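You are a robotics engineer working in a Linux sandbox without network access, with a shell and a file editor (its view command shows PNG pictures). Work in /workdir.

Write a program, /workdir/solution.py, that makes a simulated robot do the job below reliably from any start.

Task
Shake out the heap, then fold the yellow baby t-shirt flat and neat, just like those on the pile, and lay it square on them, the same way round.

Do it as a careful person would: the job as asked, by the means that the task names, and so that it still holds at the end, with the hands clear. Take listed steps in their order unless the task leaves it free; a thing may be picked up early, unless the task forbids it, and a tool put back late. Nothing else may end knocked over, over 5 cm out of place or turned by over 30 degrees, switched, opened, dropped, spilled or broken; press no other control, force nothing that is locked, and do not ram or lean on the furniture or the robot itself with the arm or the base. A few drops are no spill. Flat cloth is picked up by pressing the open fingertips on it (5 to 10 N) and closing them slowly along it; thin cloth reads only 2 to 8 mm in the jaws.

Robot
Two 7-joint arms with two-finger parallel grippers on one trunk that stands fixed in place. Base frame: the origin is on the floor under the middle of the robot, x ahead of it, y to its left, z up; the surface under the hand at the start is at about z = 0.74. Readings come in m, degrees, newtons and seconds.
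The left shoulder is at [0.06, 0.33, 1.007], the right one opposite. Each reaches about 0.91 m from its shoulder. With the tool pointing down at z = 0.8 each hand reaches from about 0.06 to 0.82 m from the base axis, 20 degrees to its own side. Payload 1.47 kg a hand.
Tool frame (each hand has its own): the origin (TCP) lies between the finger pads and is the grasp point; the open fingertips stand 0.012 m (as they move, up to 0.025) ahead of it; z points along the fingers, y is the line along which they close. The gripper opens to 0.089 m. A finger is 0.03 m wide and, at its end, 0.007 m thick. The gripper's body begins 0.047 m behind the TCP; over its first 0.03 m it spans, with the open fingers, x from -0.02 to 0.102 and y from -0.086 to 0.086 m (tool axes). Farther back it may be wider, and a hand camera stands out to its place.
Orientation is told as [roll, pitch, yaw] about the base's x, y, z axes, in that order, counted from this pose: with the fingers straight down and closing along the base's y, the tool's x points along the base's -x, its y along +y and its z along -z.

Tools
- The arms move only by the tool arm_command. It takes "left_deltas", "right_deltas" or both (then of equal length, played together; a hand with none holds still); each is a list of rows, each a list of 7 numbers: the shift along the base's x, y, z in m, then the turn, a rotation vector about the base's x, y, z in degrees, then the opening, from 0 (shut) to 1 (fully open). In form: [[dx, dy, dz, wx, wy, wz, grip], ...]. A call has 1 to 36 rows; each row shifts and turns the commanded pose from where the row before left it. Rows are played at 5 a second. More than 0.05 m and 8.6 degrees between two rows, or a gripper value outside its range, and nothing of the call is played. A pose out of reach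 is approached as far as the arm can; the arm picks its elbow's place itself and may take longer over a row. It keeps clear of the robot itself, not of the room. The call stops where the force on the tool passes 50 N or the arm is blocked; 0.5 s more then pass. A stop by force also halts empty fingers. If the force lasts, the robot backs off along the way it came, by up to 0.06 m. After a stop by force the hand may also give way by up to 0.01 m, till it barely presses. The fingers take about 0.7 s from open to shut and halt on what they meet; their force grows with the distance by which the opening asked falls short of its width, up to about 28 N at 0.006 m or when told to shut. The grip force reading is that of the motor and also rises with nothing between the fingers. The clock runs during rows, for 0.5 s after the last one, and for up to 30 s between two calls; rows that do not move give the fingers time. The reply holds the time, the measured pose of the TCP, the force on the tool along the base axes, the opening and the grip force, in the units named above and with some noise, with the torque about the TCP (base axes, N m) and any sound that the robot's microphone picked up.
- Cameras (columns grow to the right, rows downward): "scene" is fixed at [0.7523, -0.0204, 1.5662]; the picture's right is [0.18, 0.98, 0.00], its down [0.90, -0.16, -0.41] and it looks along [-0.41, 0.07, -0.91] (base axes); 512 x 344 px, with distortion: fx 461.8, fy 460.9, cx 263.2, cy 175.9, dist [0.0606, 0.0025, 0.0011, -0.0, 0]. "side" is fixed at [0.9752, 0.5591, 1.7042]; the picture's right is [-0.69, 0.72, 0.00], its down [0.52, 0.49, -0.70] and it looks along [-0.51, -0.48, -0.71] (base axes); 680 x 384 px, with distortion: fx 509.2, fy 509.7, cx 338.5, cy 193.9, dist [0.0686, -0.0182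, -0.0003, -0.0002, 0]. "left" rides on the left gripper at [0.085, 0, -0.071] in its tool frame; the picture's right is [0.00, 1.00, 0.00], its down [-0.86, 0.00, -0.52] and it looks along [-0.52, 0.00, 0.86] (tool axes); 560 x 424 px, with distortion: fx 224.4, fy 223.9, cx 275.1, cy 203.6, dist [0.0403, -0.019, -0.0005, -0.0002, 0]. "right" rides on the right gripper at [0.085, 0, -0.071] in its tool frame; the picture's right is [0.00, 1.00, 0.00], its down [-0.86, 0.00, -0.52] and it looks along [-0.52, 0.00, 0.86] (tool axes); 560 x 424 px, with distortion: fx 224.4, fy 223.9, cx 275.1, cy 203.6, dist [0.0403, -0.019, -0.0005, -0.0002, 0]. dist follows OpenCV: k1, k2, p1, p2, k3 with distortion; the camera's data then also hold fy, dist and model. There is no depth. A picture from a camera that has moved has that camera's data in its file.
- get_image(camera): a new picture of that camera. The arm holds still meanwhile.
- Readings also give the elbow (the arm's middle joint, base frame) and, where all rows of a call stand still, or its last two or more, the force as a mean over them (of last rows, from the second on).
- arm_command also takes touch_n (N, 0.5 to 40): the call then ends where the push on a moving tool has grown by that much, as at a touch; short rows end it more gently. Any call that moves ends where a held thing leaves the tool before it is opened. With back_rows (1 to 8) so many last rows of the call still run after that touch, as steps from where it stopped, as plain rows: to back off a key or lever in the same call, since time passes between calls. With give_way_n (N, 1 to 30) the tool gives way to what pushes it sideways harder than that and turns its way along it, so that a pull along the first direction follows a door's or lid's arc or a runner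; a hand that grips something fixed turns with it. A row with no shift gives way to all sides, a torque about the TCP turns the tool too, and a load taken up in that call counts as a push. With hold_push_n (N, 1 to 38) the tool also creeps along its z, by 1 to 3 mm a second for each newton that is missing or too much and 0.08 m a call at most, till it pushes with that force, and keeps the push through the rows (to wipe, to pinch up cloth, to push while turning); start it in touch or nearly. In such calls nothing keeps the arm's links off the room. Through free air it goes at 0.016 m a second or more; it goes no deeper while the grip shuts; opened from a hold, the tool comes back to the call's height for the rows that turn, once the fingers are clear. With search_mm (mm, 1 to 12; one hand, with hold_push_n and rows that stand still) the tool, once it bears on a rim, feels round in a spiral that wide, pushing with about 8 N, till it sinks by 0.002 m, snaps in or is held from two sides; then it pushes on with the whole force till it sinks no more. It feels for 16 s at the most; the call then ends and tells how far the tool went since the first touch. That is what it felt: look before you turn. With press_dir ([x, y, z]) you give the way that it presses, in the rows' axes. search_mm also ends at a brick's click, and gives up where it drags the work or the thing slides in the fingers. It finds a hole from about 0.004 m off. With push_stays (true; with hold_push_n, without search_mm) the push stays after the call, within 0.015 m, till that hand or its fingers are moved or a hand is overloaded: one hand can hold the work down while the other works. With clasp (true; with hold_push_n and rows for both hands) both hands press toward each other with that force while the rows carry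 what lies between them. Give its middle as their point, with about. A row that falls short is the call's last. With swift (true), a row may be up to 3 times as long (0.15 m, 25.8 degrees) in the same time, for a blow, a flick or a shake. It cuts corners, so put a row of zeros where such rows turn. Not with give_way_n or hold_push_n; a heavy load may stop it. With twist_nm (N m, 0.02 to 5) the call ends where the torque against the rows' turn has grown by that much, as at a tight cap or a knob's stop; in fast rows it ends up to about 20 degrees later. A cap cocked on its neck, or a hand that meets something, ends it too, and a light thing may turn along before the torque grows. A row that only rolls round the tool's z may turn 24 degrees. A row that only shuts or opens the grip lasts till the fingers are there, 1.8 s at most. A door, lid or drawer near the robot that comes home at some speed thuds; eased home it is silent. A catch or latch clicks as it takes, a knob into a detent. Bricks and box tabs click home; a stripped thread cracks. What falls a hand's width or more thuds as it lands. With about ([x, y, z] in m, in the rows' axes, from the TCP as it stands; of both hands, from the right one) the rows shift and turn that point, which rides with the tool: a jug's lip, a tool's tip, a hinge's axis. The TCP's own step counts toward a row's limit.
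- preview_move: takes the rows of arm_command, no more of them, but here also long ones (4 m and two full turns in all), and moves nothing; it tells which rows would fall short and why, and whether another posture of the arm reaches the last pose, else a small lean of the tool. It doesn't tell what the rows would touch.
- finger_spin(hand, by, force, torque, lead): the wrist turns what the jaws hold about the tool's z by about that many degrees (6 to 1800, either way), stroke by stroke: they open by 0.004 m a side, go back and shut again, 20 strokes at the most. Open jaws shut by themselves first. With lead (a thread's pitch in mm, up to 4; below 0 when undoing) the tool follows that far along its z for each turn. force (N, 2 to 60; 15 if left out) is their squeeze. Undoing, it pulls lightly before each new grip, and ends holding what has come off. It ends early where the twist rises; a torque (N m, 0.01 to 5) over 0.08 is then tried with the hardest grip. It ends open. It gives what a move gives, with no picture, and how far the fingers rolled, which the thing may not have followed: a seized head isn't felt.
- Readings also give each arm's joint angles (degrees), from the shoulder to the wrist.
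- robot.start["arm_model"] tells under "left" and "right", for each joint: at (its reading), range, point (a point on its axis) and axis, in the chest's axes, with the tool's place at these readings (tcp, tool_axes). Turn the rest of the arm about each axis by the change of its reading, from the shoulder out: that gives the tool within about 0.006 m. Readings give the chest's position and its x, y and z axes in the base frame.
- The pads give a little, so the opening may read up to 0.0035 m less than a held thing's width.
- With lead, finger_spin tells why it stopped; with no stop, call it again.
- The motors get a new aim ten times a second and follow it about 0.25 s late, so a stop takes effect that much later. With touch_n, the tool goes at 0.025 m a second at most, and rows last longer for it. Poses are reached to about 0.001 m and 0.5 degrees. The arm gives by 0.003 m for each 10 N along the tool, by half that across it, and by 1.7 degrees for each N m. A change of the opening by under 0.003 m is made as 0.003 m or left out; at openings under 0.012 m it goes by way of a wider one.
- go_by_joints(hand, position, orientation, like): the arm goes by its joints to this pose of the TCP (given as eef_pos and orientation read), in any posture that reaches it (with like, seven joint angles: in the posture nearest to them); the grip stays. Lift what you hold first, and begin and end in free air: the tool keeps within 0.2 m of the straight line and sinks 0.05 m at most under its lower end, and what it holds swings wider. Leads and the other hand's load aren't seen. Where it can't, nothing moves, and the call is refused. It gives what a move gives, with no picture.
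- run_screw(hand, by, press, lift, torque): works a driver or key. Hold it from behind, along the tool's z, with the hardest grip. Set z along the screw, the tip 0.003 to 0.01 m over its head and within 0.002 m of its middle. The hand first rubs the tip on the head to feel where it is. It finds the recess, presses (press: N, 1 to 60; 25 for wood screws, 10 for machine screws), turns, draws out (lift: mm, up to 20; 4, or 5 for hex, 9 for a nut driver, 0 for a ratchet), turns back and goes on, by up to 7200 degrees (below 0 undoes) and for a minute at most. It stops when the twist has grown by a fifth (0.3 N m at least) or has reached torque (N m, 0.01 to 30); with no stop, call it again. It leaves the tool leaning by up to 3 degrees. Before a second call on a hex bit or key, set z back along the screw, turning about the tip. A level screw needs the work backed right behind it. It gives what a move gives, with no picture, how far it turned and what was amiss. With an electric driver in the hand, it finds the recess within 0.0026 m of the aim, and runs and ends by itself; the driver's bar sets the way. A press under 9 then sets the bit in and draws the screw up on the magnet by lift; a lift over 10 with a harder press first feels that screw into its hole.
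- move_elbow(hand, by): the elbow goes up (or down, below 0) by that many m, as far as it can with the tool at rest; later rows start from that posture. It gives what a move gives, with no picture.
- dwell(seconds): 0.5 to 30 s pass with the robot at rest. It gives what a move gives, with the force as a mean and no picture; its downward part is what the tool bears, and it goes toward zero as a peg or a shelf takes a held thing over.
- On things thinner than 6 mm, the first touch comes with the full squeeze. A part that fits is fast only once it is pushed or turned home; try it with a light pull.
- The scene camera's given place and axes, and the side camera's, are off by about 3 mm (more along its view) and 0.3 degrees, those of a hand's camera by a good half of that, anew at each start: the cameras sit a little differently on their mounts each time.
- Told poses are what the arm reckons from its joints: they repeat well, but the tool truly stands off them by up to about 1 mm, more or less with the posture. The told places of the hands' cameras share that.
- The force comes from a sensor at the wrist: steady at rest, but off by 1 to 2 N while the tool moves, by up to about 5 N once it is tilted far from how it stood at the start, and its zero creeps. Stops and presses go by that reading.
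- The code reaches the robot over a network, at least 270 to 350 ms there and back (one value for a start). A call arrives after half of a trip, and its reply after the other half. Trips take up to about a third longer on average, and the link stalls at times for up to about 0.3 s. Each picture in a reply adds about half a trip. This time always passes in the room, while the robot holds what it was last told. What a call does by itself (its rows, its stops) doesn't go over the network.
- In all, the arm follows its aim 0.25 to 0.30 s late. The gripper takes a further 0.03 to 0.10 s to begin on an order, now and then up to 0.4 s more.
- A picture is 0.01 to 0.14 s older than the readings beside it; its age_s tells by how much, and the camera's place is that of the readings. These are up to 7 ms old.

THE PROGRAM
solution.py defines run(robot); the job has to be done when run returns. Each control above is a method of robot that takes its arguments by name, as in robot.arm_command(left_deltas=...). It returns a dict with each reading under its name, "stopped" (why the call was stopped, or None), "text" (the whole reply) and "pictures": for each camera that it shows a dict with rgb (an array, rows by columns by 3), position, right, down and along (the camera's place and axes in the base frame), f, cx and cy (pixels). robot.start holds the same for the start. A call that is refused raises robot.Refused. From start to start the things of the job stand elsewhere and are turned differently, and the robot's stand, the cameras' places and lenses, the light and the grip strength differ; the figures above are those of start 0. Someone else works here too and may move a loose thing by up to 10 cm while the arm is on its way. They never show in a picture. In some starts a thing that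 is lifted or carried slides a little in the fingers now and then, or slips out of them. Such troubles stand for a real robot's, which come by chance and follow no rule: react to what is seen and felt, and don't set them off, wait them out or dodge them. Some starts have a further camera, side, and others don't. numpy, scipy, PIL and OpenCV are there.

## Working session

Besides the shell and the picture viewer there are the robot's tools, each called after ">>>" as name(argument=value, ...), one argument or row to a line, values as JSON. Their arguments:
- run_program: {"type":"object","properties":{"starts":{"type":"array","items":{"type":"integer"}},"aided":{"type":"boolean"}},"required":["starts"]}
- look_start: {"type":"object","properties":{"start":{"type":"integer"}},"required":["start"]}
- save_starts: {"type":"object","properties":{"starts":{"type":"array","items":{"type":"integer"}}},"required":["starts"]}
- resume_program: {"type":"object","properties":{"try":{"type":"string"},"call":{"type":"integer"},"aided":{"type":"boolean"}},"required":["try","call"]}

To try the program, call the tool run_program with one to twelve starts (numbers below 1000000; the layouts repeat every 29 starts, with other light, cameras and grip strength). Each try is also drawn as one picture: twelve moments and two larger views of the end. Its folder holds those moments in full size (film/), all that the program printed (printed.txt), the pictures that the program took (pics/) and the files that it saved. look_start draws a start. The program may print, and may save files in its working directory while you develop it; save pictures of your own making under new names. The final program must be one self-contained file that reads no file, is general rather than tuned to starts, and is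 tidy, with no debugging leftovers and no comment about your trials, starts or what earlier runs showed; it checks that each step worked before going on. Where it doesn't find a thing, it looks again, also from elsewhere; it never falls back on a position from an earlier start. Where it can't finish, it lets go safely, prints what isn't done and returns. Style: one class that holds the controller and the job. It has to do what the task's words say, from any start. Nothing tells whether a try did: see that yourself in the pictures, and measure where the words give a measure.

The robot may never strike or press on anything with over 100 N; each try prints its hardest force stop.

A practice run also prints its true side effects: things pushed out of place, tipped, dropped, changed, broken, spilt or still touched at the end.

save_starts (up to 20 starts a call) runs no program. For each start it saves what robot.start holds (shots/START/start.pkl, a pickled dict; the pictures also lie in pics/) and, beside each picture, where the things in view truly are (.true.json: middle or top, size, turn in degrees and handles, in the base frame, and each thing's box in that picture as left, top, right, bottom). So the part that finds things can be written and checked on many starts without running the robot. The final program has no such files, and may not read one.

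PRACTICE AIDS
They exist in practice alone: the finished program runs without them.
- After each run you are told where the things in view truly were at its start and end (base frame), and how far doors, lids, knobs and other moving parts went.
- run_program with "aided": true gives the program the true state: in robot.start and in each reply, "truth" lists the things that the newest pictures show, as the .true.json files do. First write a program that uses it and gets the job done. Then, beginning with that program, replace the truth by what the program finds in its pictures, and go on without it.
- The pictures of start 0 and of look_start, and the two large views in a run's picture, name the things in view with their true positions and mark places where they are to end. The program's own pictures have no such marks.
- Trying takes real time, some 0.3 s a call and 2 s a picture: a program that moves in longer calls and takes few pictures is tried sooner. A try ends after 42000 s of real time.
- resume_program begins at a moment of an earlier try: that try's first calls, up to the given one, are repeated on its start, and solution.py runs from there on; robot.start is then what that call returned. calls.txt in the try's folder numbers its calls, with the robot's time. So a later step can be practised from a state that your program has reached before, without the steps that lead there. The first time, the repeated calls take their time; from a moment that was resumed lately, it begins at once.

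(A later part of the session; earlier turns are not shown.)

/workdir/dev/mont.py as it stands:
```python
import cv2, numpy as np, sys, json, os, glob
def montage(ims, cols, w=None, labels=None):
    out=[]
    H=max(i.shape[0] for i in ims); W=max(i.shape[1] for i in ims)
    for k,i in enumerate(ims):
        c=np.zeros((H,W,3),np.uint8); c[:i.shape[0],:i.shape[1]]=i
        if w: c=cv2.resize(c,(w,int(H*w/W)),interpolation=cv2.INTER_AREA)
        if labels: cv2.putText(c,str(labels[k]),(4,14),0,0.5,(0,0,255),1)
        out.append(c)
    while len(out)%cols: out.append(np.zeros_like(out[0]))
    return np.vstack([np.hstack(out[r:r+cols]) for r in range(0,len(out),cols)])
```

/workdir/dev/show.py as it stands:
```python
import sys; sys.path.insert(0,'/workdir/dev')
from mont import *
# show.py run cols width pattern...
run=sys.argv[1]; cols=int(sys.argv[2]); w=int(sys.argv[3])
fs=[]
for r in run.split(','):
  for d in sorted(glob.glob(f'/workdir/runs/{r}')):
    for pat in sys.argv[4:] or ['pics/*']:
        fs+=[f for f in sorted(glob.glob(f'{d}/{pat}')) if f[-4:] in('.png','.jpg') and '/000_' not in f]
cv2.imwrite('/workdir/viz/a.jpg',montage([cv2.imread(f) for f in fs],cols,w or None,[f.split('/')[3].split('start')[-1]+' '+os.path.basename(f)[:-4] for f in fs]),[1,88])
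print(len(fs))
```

>>> run_program(
  starts=[0,1,2,3,5,9,10,11,12,13,19,22],
  aided=true,
)

```text
start 0: the program ran to its end; ended at 58 s after 25 calls; force stops 0; side effects: bt tee is still touched; picture: runs/008_start0/film.png
truly, at the start (base frame, m): yellow baby t-shirt middle [0.56, 0.079, 0.771], its own corners (two of the hem, then the upper outer ends) [[0.609, 0.112, 0.742], [0.566, 0.102, 0.742], [0.474, 0.12, 0.744], [0.593, -0.021, 0.741]], the middle of its top edge [0.482, 0.028, 0.75], 25% lying open; folded baby t-shirt middle [0.553, -0.278, 0.779], turned -87.0 degrees; folded baby t-shirt middle [0.561, -0.276, 0.759], turned -89.0 degrees; display board middle [0.559, -0.273, 0.744], turned -88.0 degrees
truly, at the end (base frame, m): yellow baby t-shirt middle [0.53, -0.103, 0.787], its own corners (two of the hem, then the upper outer ends) [[0.57, -0.137, 0.742], [0.53, 0.013, 0.811], [0.556, -0.056, 0.741], [0.51, -0.294, 0.801]], the middle of its top edge [0.533, -0.185, 0.751], 32% lying open; folded baby t-shirt middle [0.553, -0.28, 0.779], turned -87.0 degrees; folded baby t-shirt middle [0.561, -0.278, 0.759], turned -89.0 degrees; display board middle [0.558, -0.274, 0.744], turned -88.0 degrees
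ERR the trailing cloth was not found

start 1: the program ran to its end; ended at 177 s after 67 calls; force stops 0; side effects: none; picture: runs/008_start1/film.png
truly, at the start (base frame, m): yellow baby t-shirt middle [0.432, 0.086, 0.762], its own corners (two of the hem, then the upper outer ends) [[0.406, 0.038, 0.742], [0.374, 0.097, 0.742], [0.401, 0.133, 0.741], [0.501, 0.01, 0.741]], the middle of its top edge [0.423, 0.115, 0.77], 28% lying open; folded baby t-shirt middle [0.419, -0.295, 0.779], turned -72.0 degrees; folded baby t-shirt middle [0.426, -0.283, 0.759], turned -74.0 degrees; display board middle [0.423, -0.289, 0.744], turned -73.0 degrees
truly, at the end (base frame, m): yellow baby t-shirt middle [0.598, 0.015, 0.747], its own corners (two of the hem, then the upper outer ends) [[0.767, 0.143, 0.748], [0.767, -0.117, 0.746], [0.56, -0.144, 0.741], [0.528, 0.207, 0.741]], the middle of its top edge [0.479, 0.01, 0.742], 86% lying open; folded baby t-shirt middle [0.411, -0.298, 0.779], turned -70.0 degrees; folded baby t-shirt middle [0.417, -0.286, 0.759], turned -72.0 degrees; display board middle [0.413, -0.292, 0.744], turned -70.0 degrees

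start 2: the program ran to its end; ended at 181 s after 65 calls; force stops 0; side effects: none; picture: runs/008_start2/film.png
truly, at the start (base frame, m): yellow baby t-shirt middle [0.556, 0.06, 0.762], its own corners (two of the hem, then the upper outer ends) [[0.587, 0.105, 0.742], [0.612, 0.042, 0.742], [0.58, 0.01, 0.741], [0.497, 0.145, 0.741]], the middle of its top edge [0.56, 0.031, 0.77], 28% lying open; folded baby t-shirt middle [0.459, -0.311, 0.779], turned -121.0 degrees; folded baby t-shirt middle [0.466, -0.315, 0.759], turned -123.0 degrees; display board middle [0.466, -0.309, 0.744], turned -122.0 degrees
truly, at the end (base frame, m): yellow baby t-shirt middle [0.608, -0.003, 0.746], its own corners (two of the hem, then the upper outer ends) [[0.792, 0.108, 0.747], [0.765, -0.141, 0.742], [0.536, -0.16, 0.741], [0.555, 0.201, 0.741]], the middle of its top edge [0.48, 0.013, 0.742], 87% lying open; folded baby t-shirt middle [0.454, -0.312, 0.779], turned -119.0 degrees

start 3: the program ran to its end; ended at 48 s after 23 calls; force stops 0; side effects: none; picture: runs/008_start3/film.png
truly, at the start (base frame, m): yellow baby t-shirt middle [0.456, 0.084, 0.771], its own corners (two of the hem, then the upper outer ends) [[0.506, 0.116, 0.742], [0.462, 0.107, 0.742], [0.371, 0.125, 0.744], [0.489, -0.017, 0.741]], the middle of its top edge [0.378, 0.033, 0.75], 25% lying open; folded baby t-shirt middle [0.465, -0.294, 0.779], turned -64.0 degrees; folded baby t-shirt middle [0.471, -0.281, 0.759], turned -67.0 degrees; display board middle [0.468, -0.287, 0.744], turned -65.0 degrees
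truly, at the end (base frame, m): yellow baby t-shirt middle [0.684, -0.08, 0.75], its own corners (two of the hem, then the upper outer ends) [[0.61, -0.09, 0.745], [0.736, 0.022, 0.741], [0.621, 0.053, 0.744], [0.662, -0.287, 0.742]], the middle of its top edge [0.581, -0.098, 0.742], 55% lying open; folded baby t-shirt middle [0.465, -0.294, 0.779], turned -64.0 degrees; folded baby t-shirt middle [0.471, -0.281, 0.759], turned -67.0 degrees; display board middle [0.468, -0.287, 0.744], turned -65.0 degrees
ERR the left hand holds no cloth

start 5: the program ran to its end; ended at 306 s after 113 calls; force stops 0; side effects: bt tee is still touched; picture: runs/008_start5/film.png
truly, at the start (base frame, m): yellow baby t-shirt middle [0.558, 0.021, 0.762], its own corners (two of the hem, then the upper outer ends) [[0.531, -0.027, 0.742], [0.501, 0.033, 0.742], [0.529, 0.068, 0.741], [0.625, -0.057, 0.741]], the middle of its top edge [0.551, 0.05, 0.77], 28% lying open; folded baby t-shirt middle [0.508, -0.434, 0.779], turned -87.0 degrees; folded baby t-shirt middle [0.517, -0.43, 0.759], turned -90.0 degrees; display board middle [0.513, -0.429, 0.744], turned -88.0 degrees
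truly, at the end (base frame, m): yellow baby t-shirt middle [0.506, 0.107, 0.821], its own corners (two of the hem, then the upper outer ends) [[0.541, -0.006, 0.742], [0.563, 0.013, 0.742], [0.52, 0.206, 0.859], [0.541, 0.176, 0.827]], the middle of its top edge [0.534, 0.144, 0.831], 23% lying open; folded baby t-shirt middle [0.508, -0.434, 0.779], turned -87.0 degrees; folded baby t-shirt middle [0.517, -0.43, 0.759], turned -90.0 degrees; display board middle [0.513, -0.429, 0.744], turned -88.0 degrees
ERR the trailing cloth was not found

start 9: the program ran to its end; ended at 566 s after 202 calls; force stops 0; side effects: none; picture: runs/008_start9/film.png
truly, at the start (base frame, m): yellow baby t-shirt middle [0.559, 0.063, 0.762], its own corners (two of the hem, then the upper outer ends) [[0.536, 0.014, 0.742], [0.501, 0.072, 0.742], [0.527, 0.109, 0.741], [0.632, -0.01, 0.741]], the middle of its top edge [0.55, 0.092, 0.77], 28% lying open; folded baby t-shirt middle [0.553, -0.352, 0.779], turned -57.0 degrees; folded baby t-shirt middle [0.557, -0.341, 0.759], turned -59.0 degrees; display board middle [0.555, -0.345, 0.744], turned -58.0 degrees
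truly, at the end (base frame, m): yellow baby t-shirt middle [0.554, -0.005, 0.746], its own corners (two of the hem, then the upper outer ends) [[0.731, -0.122, 0.747], [0.701, 0.121, 0.741], [0.5, 0.12, 0.741], [0.521, -0.142, 0.741]], the middle of its top edge [0.398, -0.012, 0.745], 86% lying open; folded baby t-shirt middle [0.557, -0.341, 0.759], turned -59.0 degrees; folded baby t-shirt middle [0.553, -0.352, 0.779], turned -57.0 degrees; display board middle [0.555, -0.345, 0.744], turned -58.0 degrees
ERR the shirt could not be laid flat

start 10: the program ran to its end; ended at 186 s after 67 calls; force stops 0; side effects: none; picture: runs/008_start10/film.png
truly, at the start (base frame, m): yellow baby t-shirt middle [0.568, 0.048, 0.762], its own corners (two of the hem, then the upper outer ends) [[0.591, 0.097, 0.742], [0.626, 0.04, 0.742], [0.601, 0.003, 0.741], [0.495, 0.12, 0.741]], the middle of its top edge [0.578, 0.02, 0.77], 28% lying open; folded baby t-shirt middle [0.609, -0.361, 0.779], turned -107.0 degrees; folded baby t-shirt middle [0.618, -0.365, 0.759], turned -109.0 degrees; display board middle [0.616, -0.358, 0.744], turned -108.0 degrees
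truly, at the end (base frame, m): yellow baby t-shirt middle [0.527, -0.011, 0.747], its own corners (two of the hem, then the upper outer ends) [[0.684, 0.132, 0.748], [0.705, -0.127, 0.748], [0.486, -0.196, 0.75], [0.454, 0.165, 0.741]], the middle of its top edge [0.396, -0.017, 0.742], 86% lying open

start 11: the program ran to its end; ended at 151 s after 57 calls; force stops 0; side effects: none; picture: runs/008_start11/film.png
truly, at the start (base frame, m): yellow baby t-shirt middle [0.533, 0.302, 0.771], its own corners (two of the hem, then the upper outer ends) [[0.582, 0.336, 0.742], [0.539, 0.325, 0.742], [0.447, 0.34, 0.744], [0.57, 0.203, 0.741]], the middle of its top edge [0.458, 0.248, 0.75], 25% lying open; folded baby t-shirt middle [0.523, -0.131, 0.779], turned -84.0 degrees; folded baby t-shirt middle [0.531, -0.129, 0.759], turned -87.0 degrees; display board middle [0.528, -0.126, 0.744], turned -86.0 degrees
truly, at the end (base frame, m): yellow baby t-shirt middle [0.496, 0.225, 0.747], its own corners (two of the hem, then the upper outer ends) [[0.652, 0.371, 0.745], [0.675, 0.122, 0.75], [0.45, 0.033, 0.741], [0.441, 0.38, 0.741]], the middle of its top edge [0.367, 0.217, 0.742], 85% lying open; folded baby t-shirt middle [0.523, -0.131, 0.779], turned -84.0 degrees; folded baby t-shirt middle [0.531, -0.129, 0.759], turned -87.0 degrees; display board middle [0.528, -0.126, 0.744], turned -86.0 degrees

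start 12: the program ran to its end; ended at 98 s after 40 calls; force stops 0; side effects: none; picture: runs/008_start12/film.png
truly, at the start (base frame, m): yellow baby t-shirt middle [0.512, -0.094, 0.762], its own corners (two of the hem, then the upper outer ends) [[0.536, -0.045, 0.742], [0.57, -0.103, 0.742], [0.545, -0.14, 0.741], [0.44, -0.021, 0.741]], the middle of its top edge [0.522, -0.123, 0.77], 28% lying open; folded baby t-shirt middle [0.486, -0.477, 0.779], turned -97.0 degrees; folded baby t-shirt middle [0.495, -0.482, 0.759], turned -100.0 degrees; display board middle [0.492, -0.473, 0.744], turned -98.0 degrees
truly, at the end (base frame, m): yellow baby t-shirt middle [0.51, -0.169, 0.752], its own corners (two of the hem, then the upper outer ends) [[0.518, -0.298, 0.749], [0.652, -0.145, 0.752], [0.478, 0.047, 0.75], [0.501, -0.327, 0.746]], the middle of its top edge [0.53, -0.129, 0.757], 46% lying open; folded baby t-shirt middle [0.495, -0.482, 0.759], turned -100.0 degrees; folded baby t-shirt middle [0.486, -0.477, 0.779], turned -97.0 degrees; display board middle [0.492, -0.473, 0.744], turned -98.0 degrees
ERR the left hand holds no cloth

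start 13: the program ran to its end; ended at 359 s after 126 calls; force stops 0; side effects: none; picture: runs/008_start13/film.png
truly, at the start (base frame, m): yellow baby t-shirt middle [0.587, 0.014, 0.762], its own corners (two of the hem, then the upper outer ends) [[0.559, -0.032, 0.742], [0.531, 0.028, 0.742], [0.56, 0.063, 0.741], [0.651, -0.066, 0.741]], the middle of its top edge [0.581, 0.043, 0.77], 28% lying open; folded baby t-shirt middle [0.535, -0.335, 0.779], turned -83.0 degrees; folded baby t-shirt middle [0.545, -0.326, 0.759], turned -86.0 degrees; display board middle [0.54, -0.33, 0.744], turned -84.0 degrees
truly, at the end (base frame, m): yellow baby t-shirt middle [0.575, -0.031, 0.745], its own corners (two of the hem, then the upper outer ends) [[0.757, 0.093, 0.743], [0.739, -0.163, 0.749], [0.517, -0.18, 0.741], [0.517, 0.158, 0.747]], the middle of its top edge [0.434, -0.026, 0.742], 90% lying open; folded baby t-shirt middle [0.528, -0.324, 0.779], turned -83.0 degrees; folded baby t-shirt middle [0.537, -0.314, 0.759], turned -86.0 degrees; display board middle [0.533, -0.318, 0.744], turned -84.0 degrees

start 19: the program ran to its end; ended at 24 s after 11 calls; force stops 0; side effects: bt tee is still touched; picture: runs/008_start19/film.png
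truly, at the start (base frame, m): yellow baby t-shirt middle [0.566, 0.098, 0.762], its own corners (two of the hem, then the upper outer ends) [[0.543, 0.049, 0.742], [0.508, 0.106, 0.742], [0.533, 0.144, 0.741], [0.639, 0.026, 0.741]], the middle of its top edge [0.556, 0.127, 0.77], 28% lying open; folded baby t-shirt middle [0.558, -0.238, 0.779], turned -82.0 degrees; folded baby t-shirt middle [0.566, -0.232, 0.759], turned -85.0 degrees; display board middle [0.562, -0.232, 0.744], turned -83.0 degrees
truly, at the end (base frame, m): yellow baby t-shirt middle [0.566, 0.098, 0.762], its own corners (two of the hem, then the upper outer ends) [[0.543, 0.049, 0.742], [0.508, 0.106, 0.742], [0.533, 0.144, 0.741], [0.639, 0.026, 0.741]], the middle of its top edge [0.556, 0.126, 0.77], 28% lying open; folded baby t-shirt middle [0.566, -0.232, 0.759], turned -85.0 degrees; display board middle [0.562, -0.232, 0.744], turned -83.0 degrees; folded baby t-shirt middle [0.558, -0.238, 0.779], turned -82.0 degrees
ERR the left hand holds no cloth

start 22: the program ran to its end; ended at 144 s after 55 calls; force stops 0; side effects: none; picture: runs/008_start22/film.png
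truly, at the start (base frame, m): yellow baby t-shirt middle [0.412, 0.217, 0.771], its own corners (two of the hem, then the upper outer ends) [[0.464, 0.247, 0.742], [0.42, 0.239, 0.742], [0.329, 0.262, 0.744], [0.441, 0.115, 0.741]], the middle of its top edge [0.333, 0.169, 0.75], 25% lying open; folded baby t-shirt middle [0.388, -0.26, 0.779], turned -59.0 degrees; folded baby t-shirt middle [0.392, -0.251, 0.759], turned -62.0 degrees; display board middle [0.39, -0.253, 0.744], turned -60.0 degrees
truly, at the end (base frame, m): yellow baby t-shirt middle [0.411, 0.095, 0.745], its own corners (two of the hem, then the upper outer ends) [[0.584, 0.225, 0.742], [0.58, -0.029, 0.749], [0.322, -0.104, 0.745], [0.356, 0.286, 0.743]], the middle of its top edge [0.296, 0.092, 0.742], 90% lying open; folded baby t-shirt middle [0.388, -0.26, 0.779], turned -59.0 degrees; folded baby t-shirt middle [0.392, -0.251, 0.759], turned -62.0 degrees; display board middle [0.39, -0.253, 0.744], turned -60.0 degrees
```

```bash
cd /workdir; for d in runs/008_*; do echo $d $(grep -o ' w[0-9]* t[0-9.]*' $d/log.txt | tail -1); grep -E "survey pile" $d/log.txt | cut -c1-220;  grep -E "read h" $d/log.txt | cut -c9-34 | tr '\n' '|'; echo; grep '!' $d/log.txt | cut -c1-170 | head -4; done
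```

```text
runs/008_start0 w559 t57.6
    survey pile [ 0.55  -0.278  1.998] [0.163 0.154] true [([0.553, -0.278, 0.779], 3.0)] spot [ 0.552 -0.226] edges [(94, np.float64(0.181)), (-176, np.float64(-0.34))]
 h13.4 n159.0 s135.7 100.7|
    ! left hand out of reach, approached as far as the arm can: row 4 (row 4: the arm is stretched; short by 0.087 m and 13.0 degrees)
runs/008_start1 w1614 t176.5
    survey pile [ 0.419 -0.294 17.038] [0.163 0.153] true [([0.419, -0.295, 0.779], 18.0)] spot [0.612 0.014] edges [(90, np.float64(0.248))]
 h25.5 n138.4 s121.1 129.9| h9.3 n99.3 s95.3 37.4 up1| h1.0 n70.8 s23.6 15.7 up0| h2.0 n9.3 s21.1 17.4 up0 | h2.1 n8.7 s12.9 13.9 up0 |
runs/008_start10 w1691 t185.7
    survey pile [  0.609  -0.358 -18.02 ] [0.165 0.155] true [([0.609, -0.361, 0.779], -17.0)] spot [ 0.546 -0.01 ] edges [(95, np.float64(0.178)), (-175, np.float64(-0.348))]
 h26.1 n140.8 s122.3 130.9| h8.3 n105.2 s99.4 44.6 up| h1.6 n79.6 s21.3 15.1 up0| h1.7 n8.6 s15.3 18.6 up0 | h1.6 n10.4 s10.6 9.0 up0 |
runs/008_start11 w1422 t150.7
    survey pile [ 0.523 -0.131  4.332] [0.166 0.156] true [([0.523, -0.131, 0.779], 6.0)] spot [0.516 0.212] edges [(96, np.float64(0.394)), (-174, np.float64(-0.34))]
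 h24.1 n152.0 s150.4 120.5| h1.2 n77.3 s19.7 17.5 up0| h1.7 n8.1 s21.7 15.3 up0 | h2.0 n14.2 s8.9 13.2 up0 |
    ! right hand out of reach, approached as far as the arm can: row 4 (row 4: the arm is stretched; short by 0.053 m and 6.0 degrees)
runs/008_start12 w1007 t97.5
    survey pile [ 0.483 -0.478 -8.471] [0.165 0.156] true [([0.486, -0.477, 0.779], -7.0)] spot [ 0.594 -0.142] edges [(94, np.float64(0.041)), (-176, np.float64(-0.277))]
 h25.2 n140.5 s124.7 128.6| h7.3 n115.7 s147.3 19.0 u|
    ! left hand out of reach, approached as far as the arm can: row 4 (row 4: the arm is stretched; short by 0.057 m and 8.0 degrees)
    ! left hand out of reach, approached as far as the arm can: row 7 (row 7: the arm is stretched; short by 0.038 m and 2.0 degrees)
    ! left hand out of reach, approached as far as the arm can: row 1 (row 1: the arm is stretched; short by 0.025 m and 0.0 degrees)
runs/008_start13 w2972 t357.8
    survey pile [ 0.538 -0.331  5.711] [0.166 0.156] true [([0.535, -0.335, 0.779], 7.0)] spot [ 0.594 -0.028] edges [(88, np.float64(0.195)), (178, np.float64(-0.359))]
 h24.1 n138.3 s122.5 128.3| h2.4 n57.7 s18.2 11.5 up0| h2.5 n17.1 s16.8 21.3 up1| h2.3 n10.8 s23.7 20.9 up1| h10.5 n97.2 s36.1 87.4 up| h1.6 n72.3 s15.5 18.2 up0| h2.7 n15.1 s17.4 24.4 up0| h3.3 n7.1 s16.7 14.1 up0 | h2.9 n3.9 s8.4 16.2 up0 [|
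runs/008_start19 w69 t23.4
    survey pile [ 0.557 -0.237  6.546] [0.164 0.155] true [([0.558, -0.238, 0.779], 8.0)] spot [ 0.564 -0.232] edges [(95, np.float64(0.208)), (-175, np.float64(-0.341))]
 h19.2 n136.6 s130.2 119.8|
runs/008_start2 w1670 t180.3
    survey pile [  0.458  -0.308 -32.067] [0.165 0.154] true [([0.459, -0.311, 0.779], -31.0)] spot [ 0.624 -0.004] edges [(84, np.float64(0.295)), (174, np.float64(-0.325))]
 h24.8 n142.8 s123.4 130.9| h8.6 n119.3 s101.5 51.7 u| h1.1 n92.1 s25.0 15.4 up0| h1.6 n8.0 s15.1 20.0 up0 | h1.3 n8.0 s11.1 12.9 up0 |
runs/008_start22 w1390 t143.5
    survey pile [ 0.386 -0.258 29.56 ] [0.163 0.153] true [([0.388, -0.26, 0.779], 31.0)] spot [0.426 0.092] edges [(91, np.float64(0.363))]
 h21.2 n152.9 s152.8 115.2| h1.7 n80.6 s23.1 19.0 up0| h3.1 n9.5 s13.6 15.6 up0 | h2.7 n6.4 s15.1 11.8 up0 |
runs/008_start3 w294 t47.5
    survey pile [ 0.464 -0.292 24.775] [0.165 0.155] true [([0.465, -0.294, 0.779], 26.0)] spot [0.642 0.008] edges [(94, np.float64(0.202)), (-176, np.float64(-0.238))]
 h27.6 n138.2 s139.0 136.5|
    ! left hand out of reach, approached as far as the arm can: row 1 (row 1: joint 4 at its end (1 is at the shoulder); short by 0.021 m and 2.0 degrees)
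    ! left hand out of reach, approached as far as the arm can: row 1 (row 1: joint 4 at its end (1 is at the shoulder); short by 0.034 m and 0.0 degrees)
    ! left hand out of reach, approached as far as the arm can: row 3 (row 3: joint 4 at its end (1 is at the shoulder); short by 0.0 m and 0.0 degrees)
    ! left hand out of reach, approached as far as the arm can: row 1 (row 1: joint 4 at its end (1 is at the shoulder); short by 0.012 m and 3.0 degrees)
runs/008_start5 w2829 t305.9
    survey pile [ 0.509 -0.431  1.998] [0.168 0.158] true [([0.508, -0.434, 0.779], 3.0)] spot [ 0.522 -0.046] edges [(90, np.float64(0.186)), (-180, np.float64(-0.326))]
 h22.2 n136.5 s123.5 123.2| h2.6 n59.6 s16.4 13.8 up0| h2.6 n19.5 s18.7 25.1 up1| h3.0 n17.6 s23.3 22.5 up1| h10.7 n131.8 s88.8 94.3 u| h8.2 n143.9 s91.7 141.5 u|
runs/008_start9 w4412 t566.2
    survey pile [ 0.551 -0.349 31.809] [0.165 0.155] true [([0.553, -0.352, 0.779], 33.0)] spot [ 0.558 -0.004] edges [(94, np.float64(0.186)), (-176, np.float64(-0.33))]
 h23.8 n139.2 s124.0 128.5| h8.6 n112.9 s96.9 51.9 up| h3.7 n59.9 s57.9 55.0 up0| h10.1 n131.0 s51.8 108.5 | h11.3 n131.0 s81.3 57.4 u| h9.0 n132.1 s109.8 48.2 u| h8.5 n120.6 s17.8 120.1 u| h1.3 n41.0 s25.3 24.7 up0| h1.6 n8.0 s21.0 20.3 up1 | h1.8 n11.0 s26.4 15.4 up0| h1.5 n14.2 s16.3 16.0 up0| h1.8 n64.4 s16.7 15.1 up0|
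    ! left hand out of reach, approached as far as the arm can: row 8 (row 8: joint 7 at its end (1 is at the shoulder); short by 0.011 m and 3.0 degrees)
    ! left hand out of reach, approached as far as the arm can: row 13 (row 13: joint 7 at its end (1 is at the shoulder); short by 0.01 m and 1.0 degrees)
```

```bash
cd /workdir; python3 dev/show.py '008_start1,008_start2,008_start10,008_start11,008_start22,008_start13,008_start5' 8 240 'v*read.jpg'; cp viz/a.jpg viz/b.jpg; python3 dev/show.py '008_start9' 8 240 'v*.jpg'
```

```text
38
32
```

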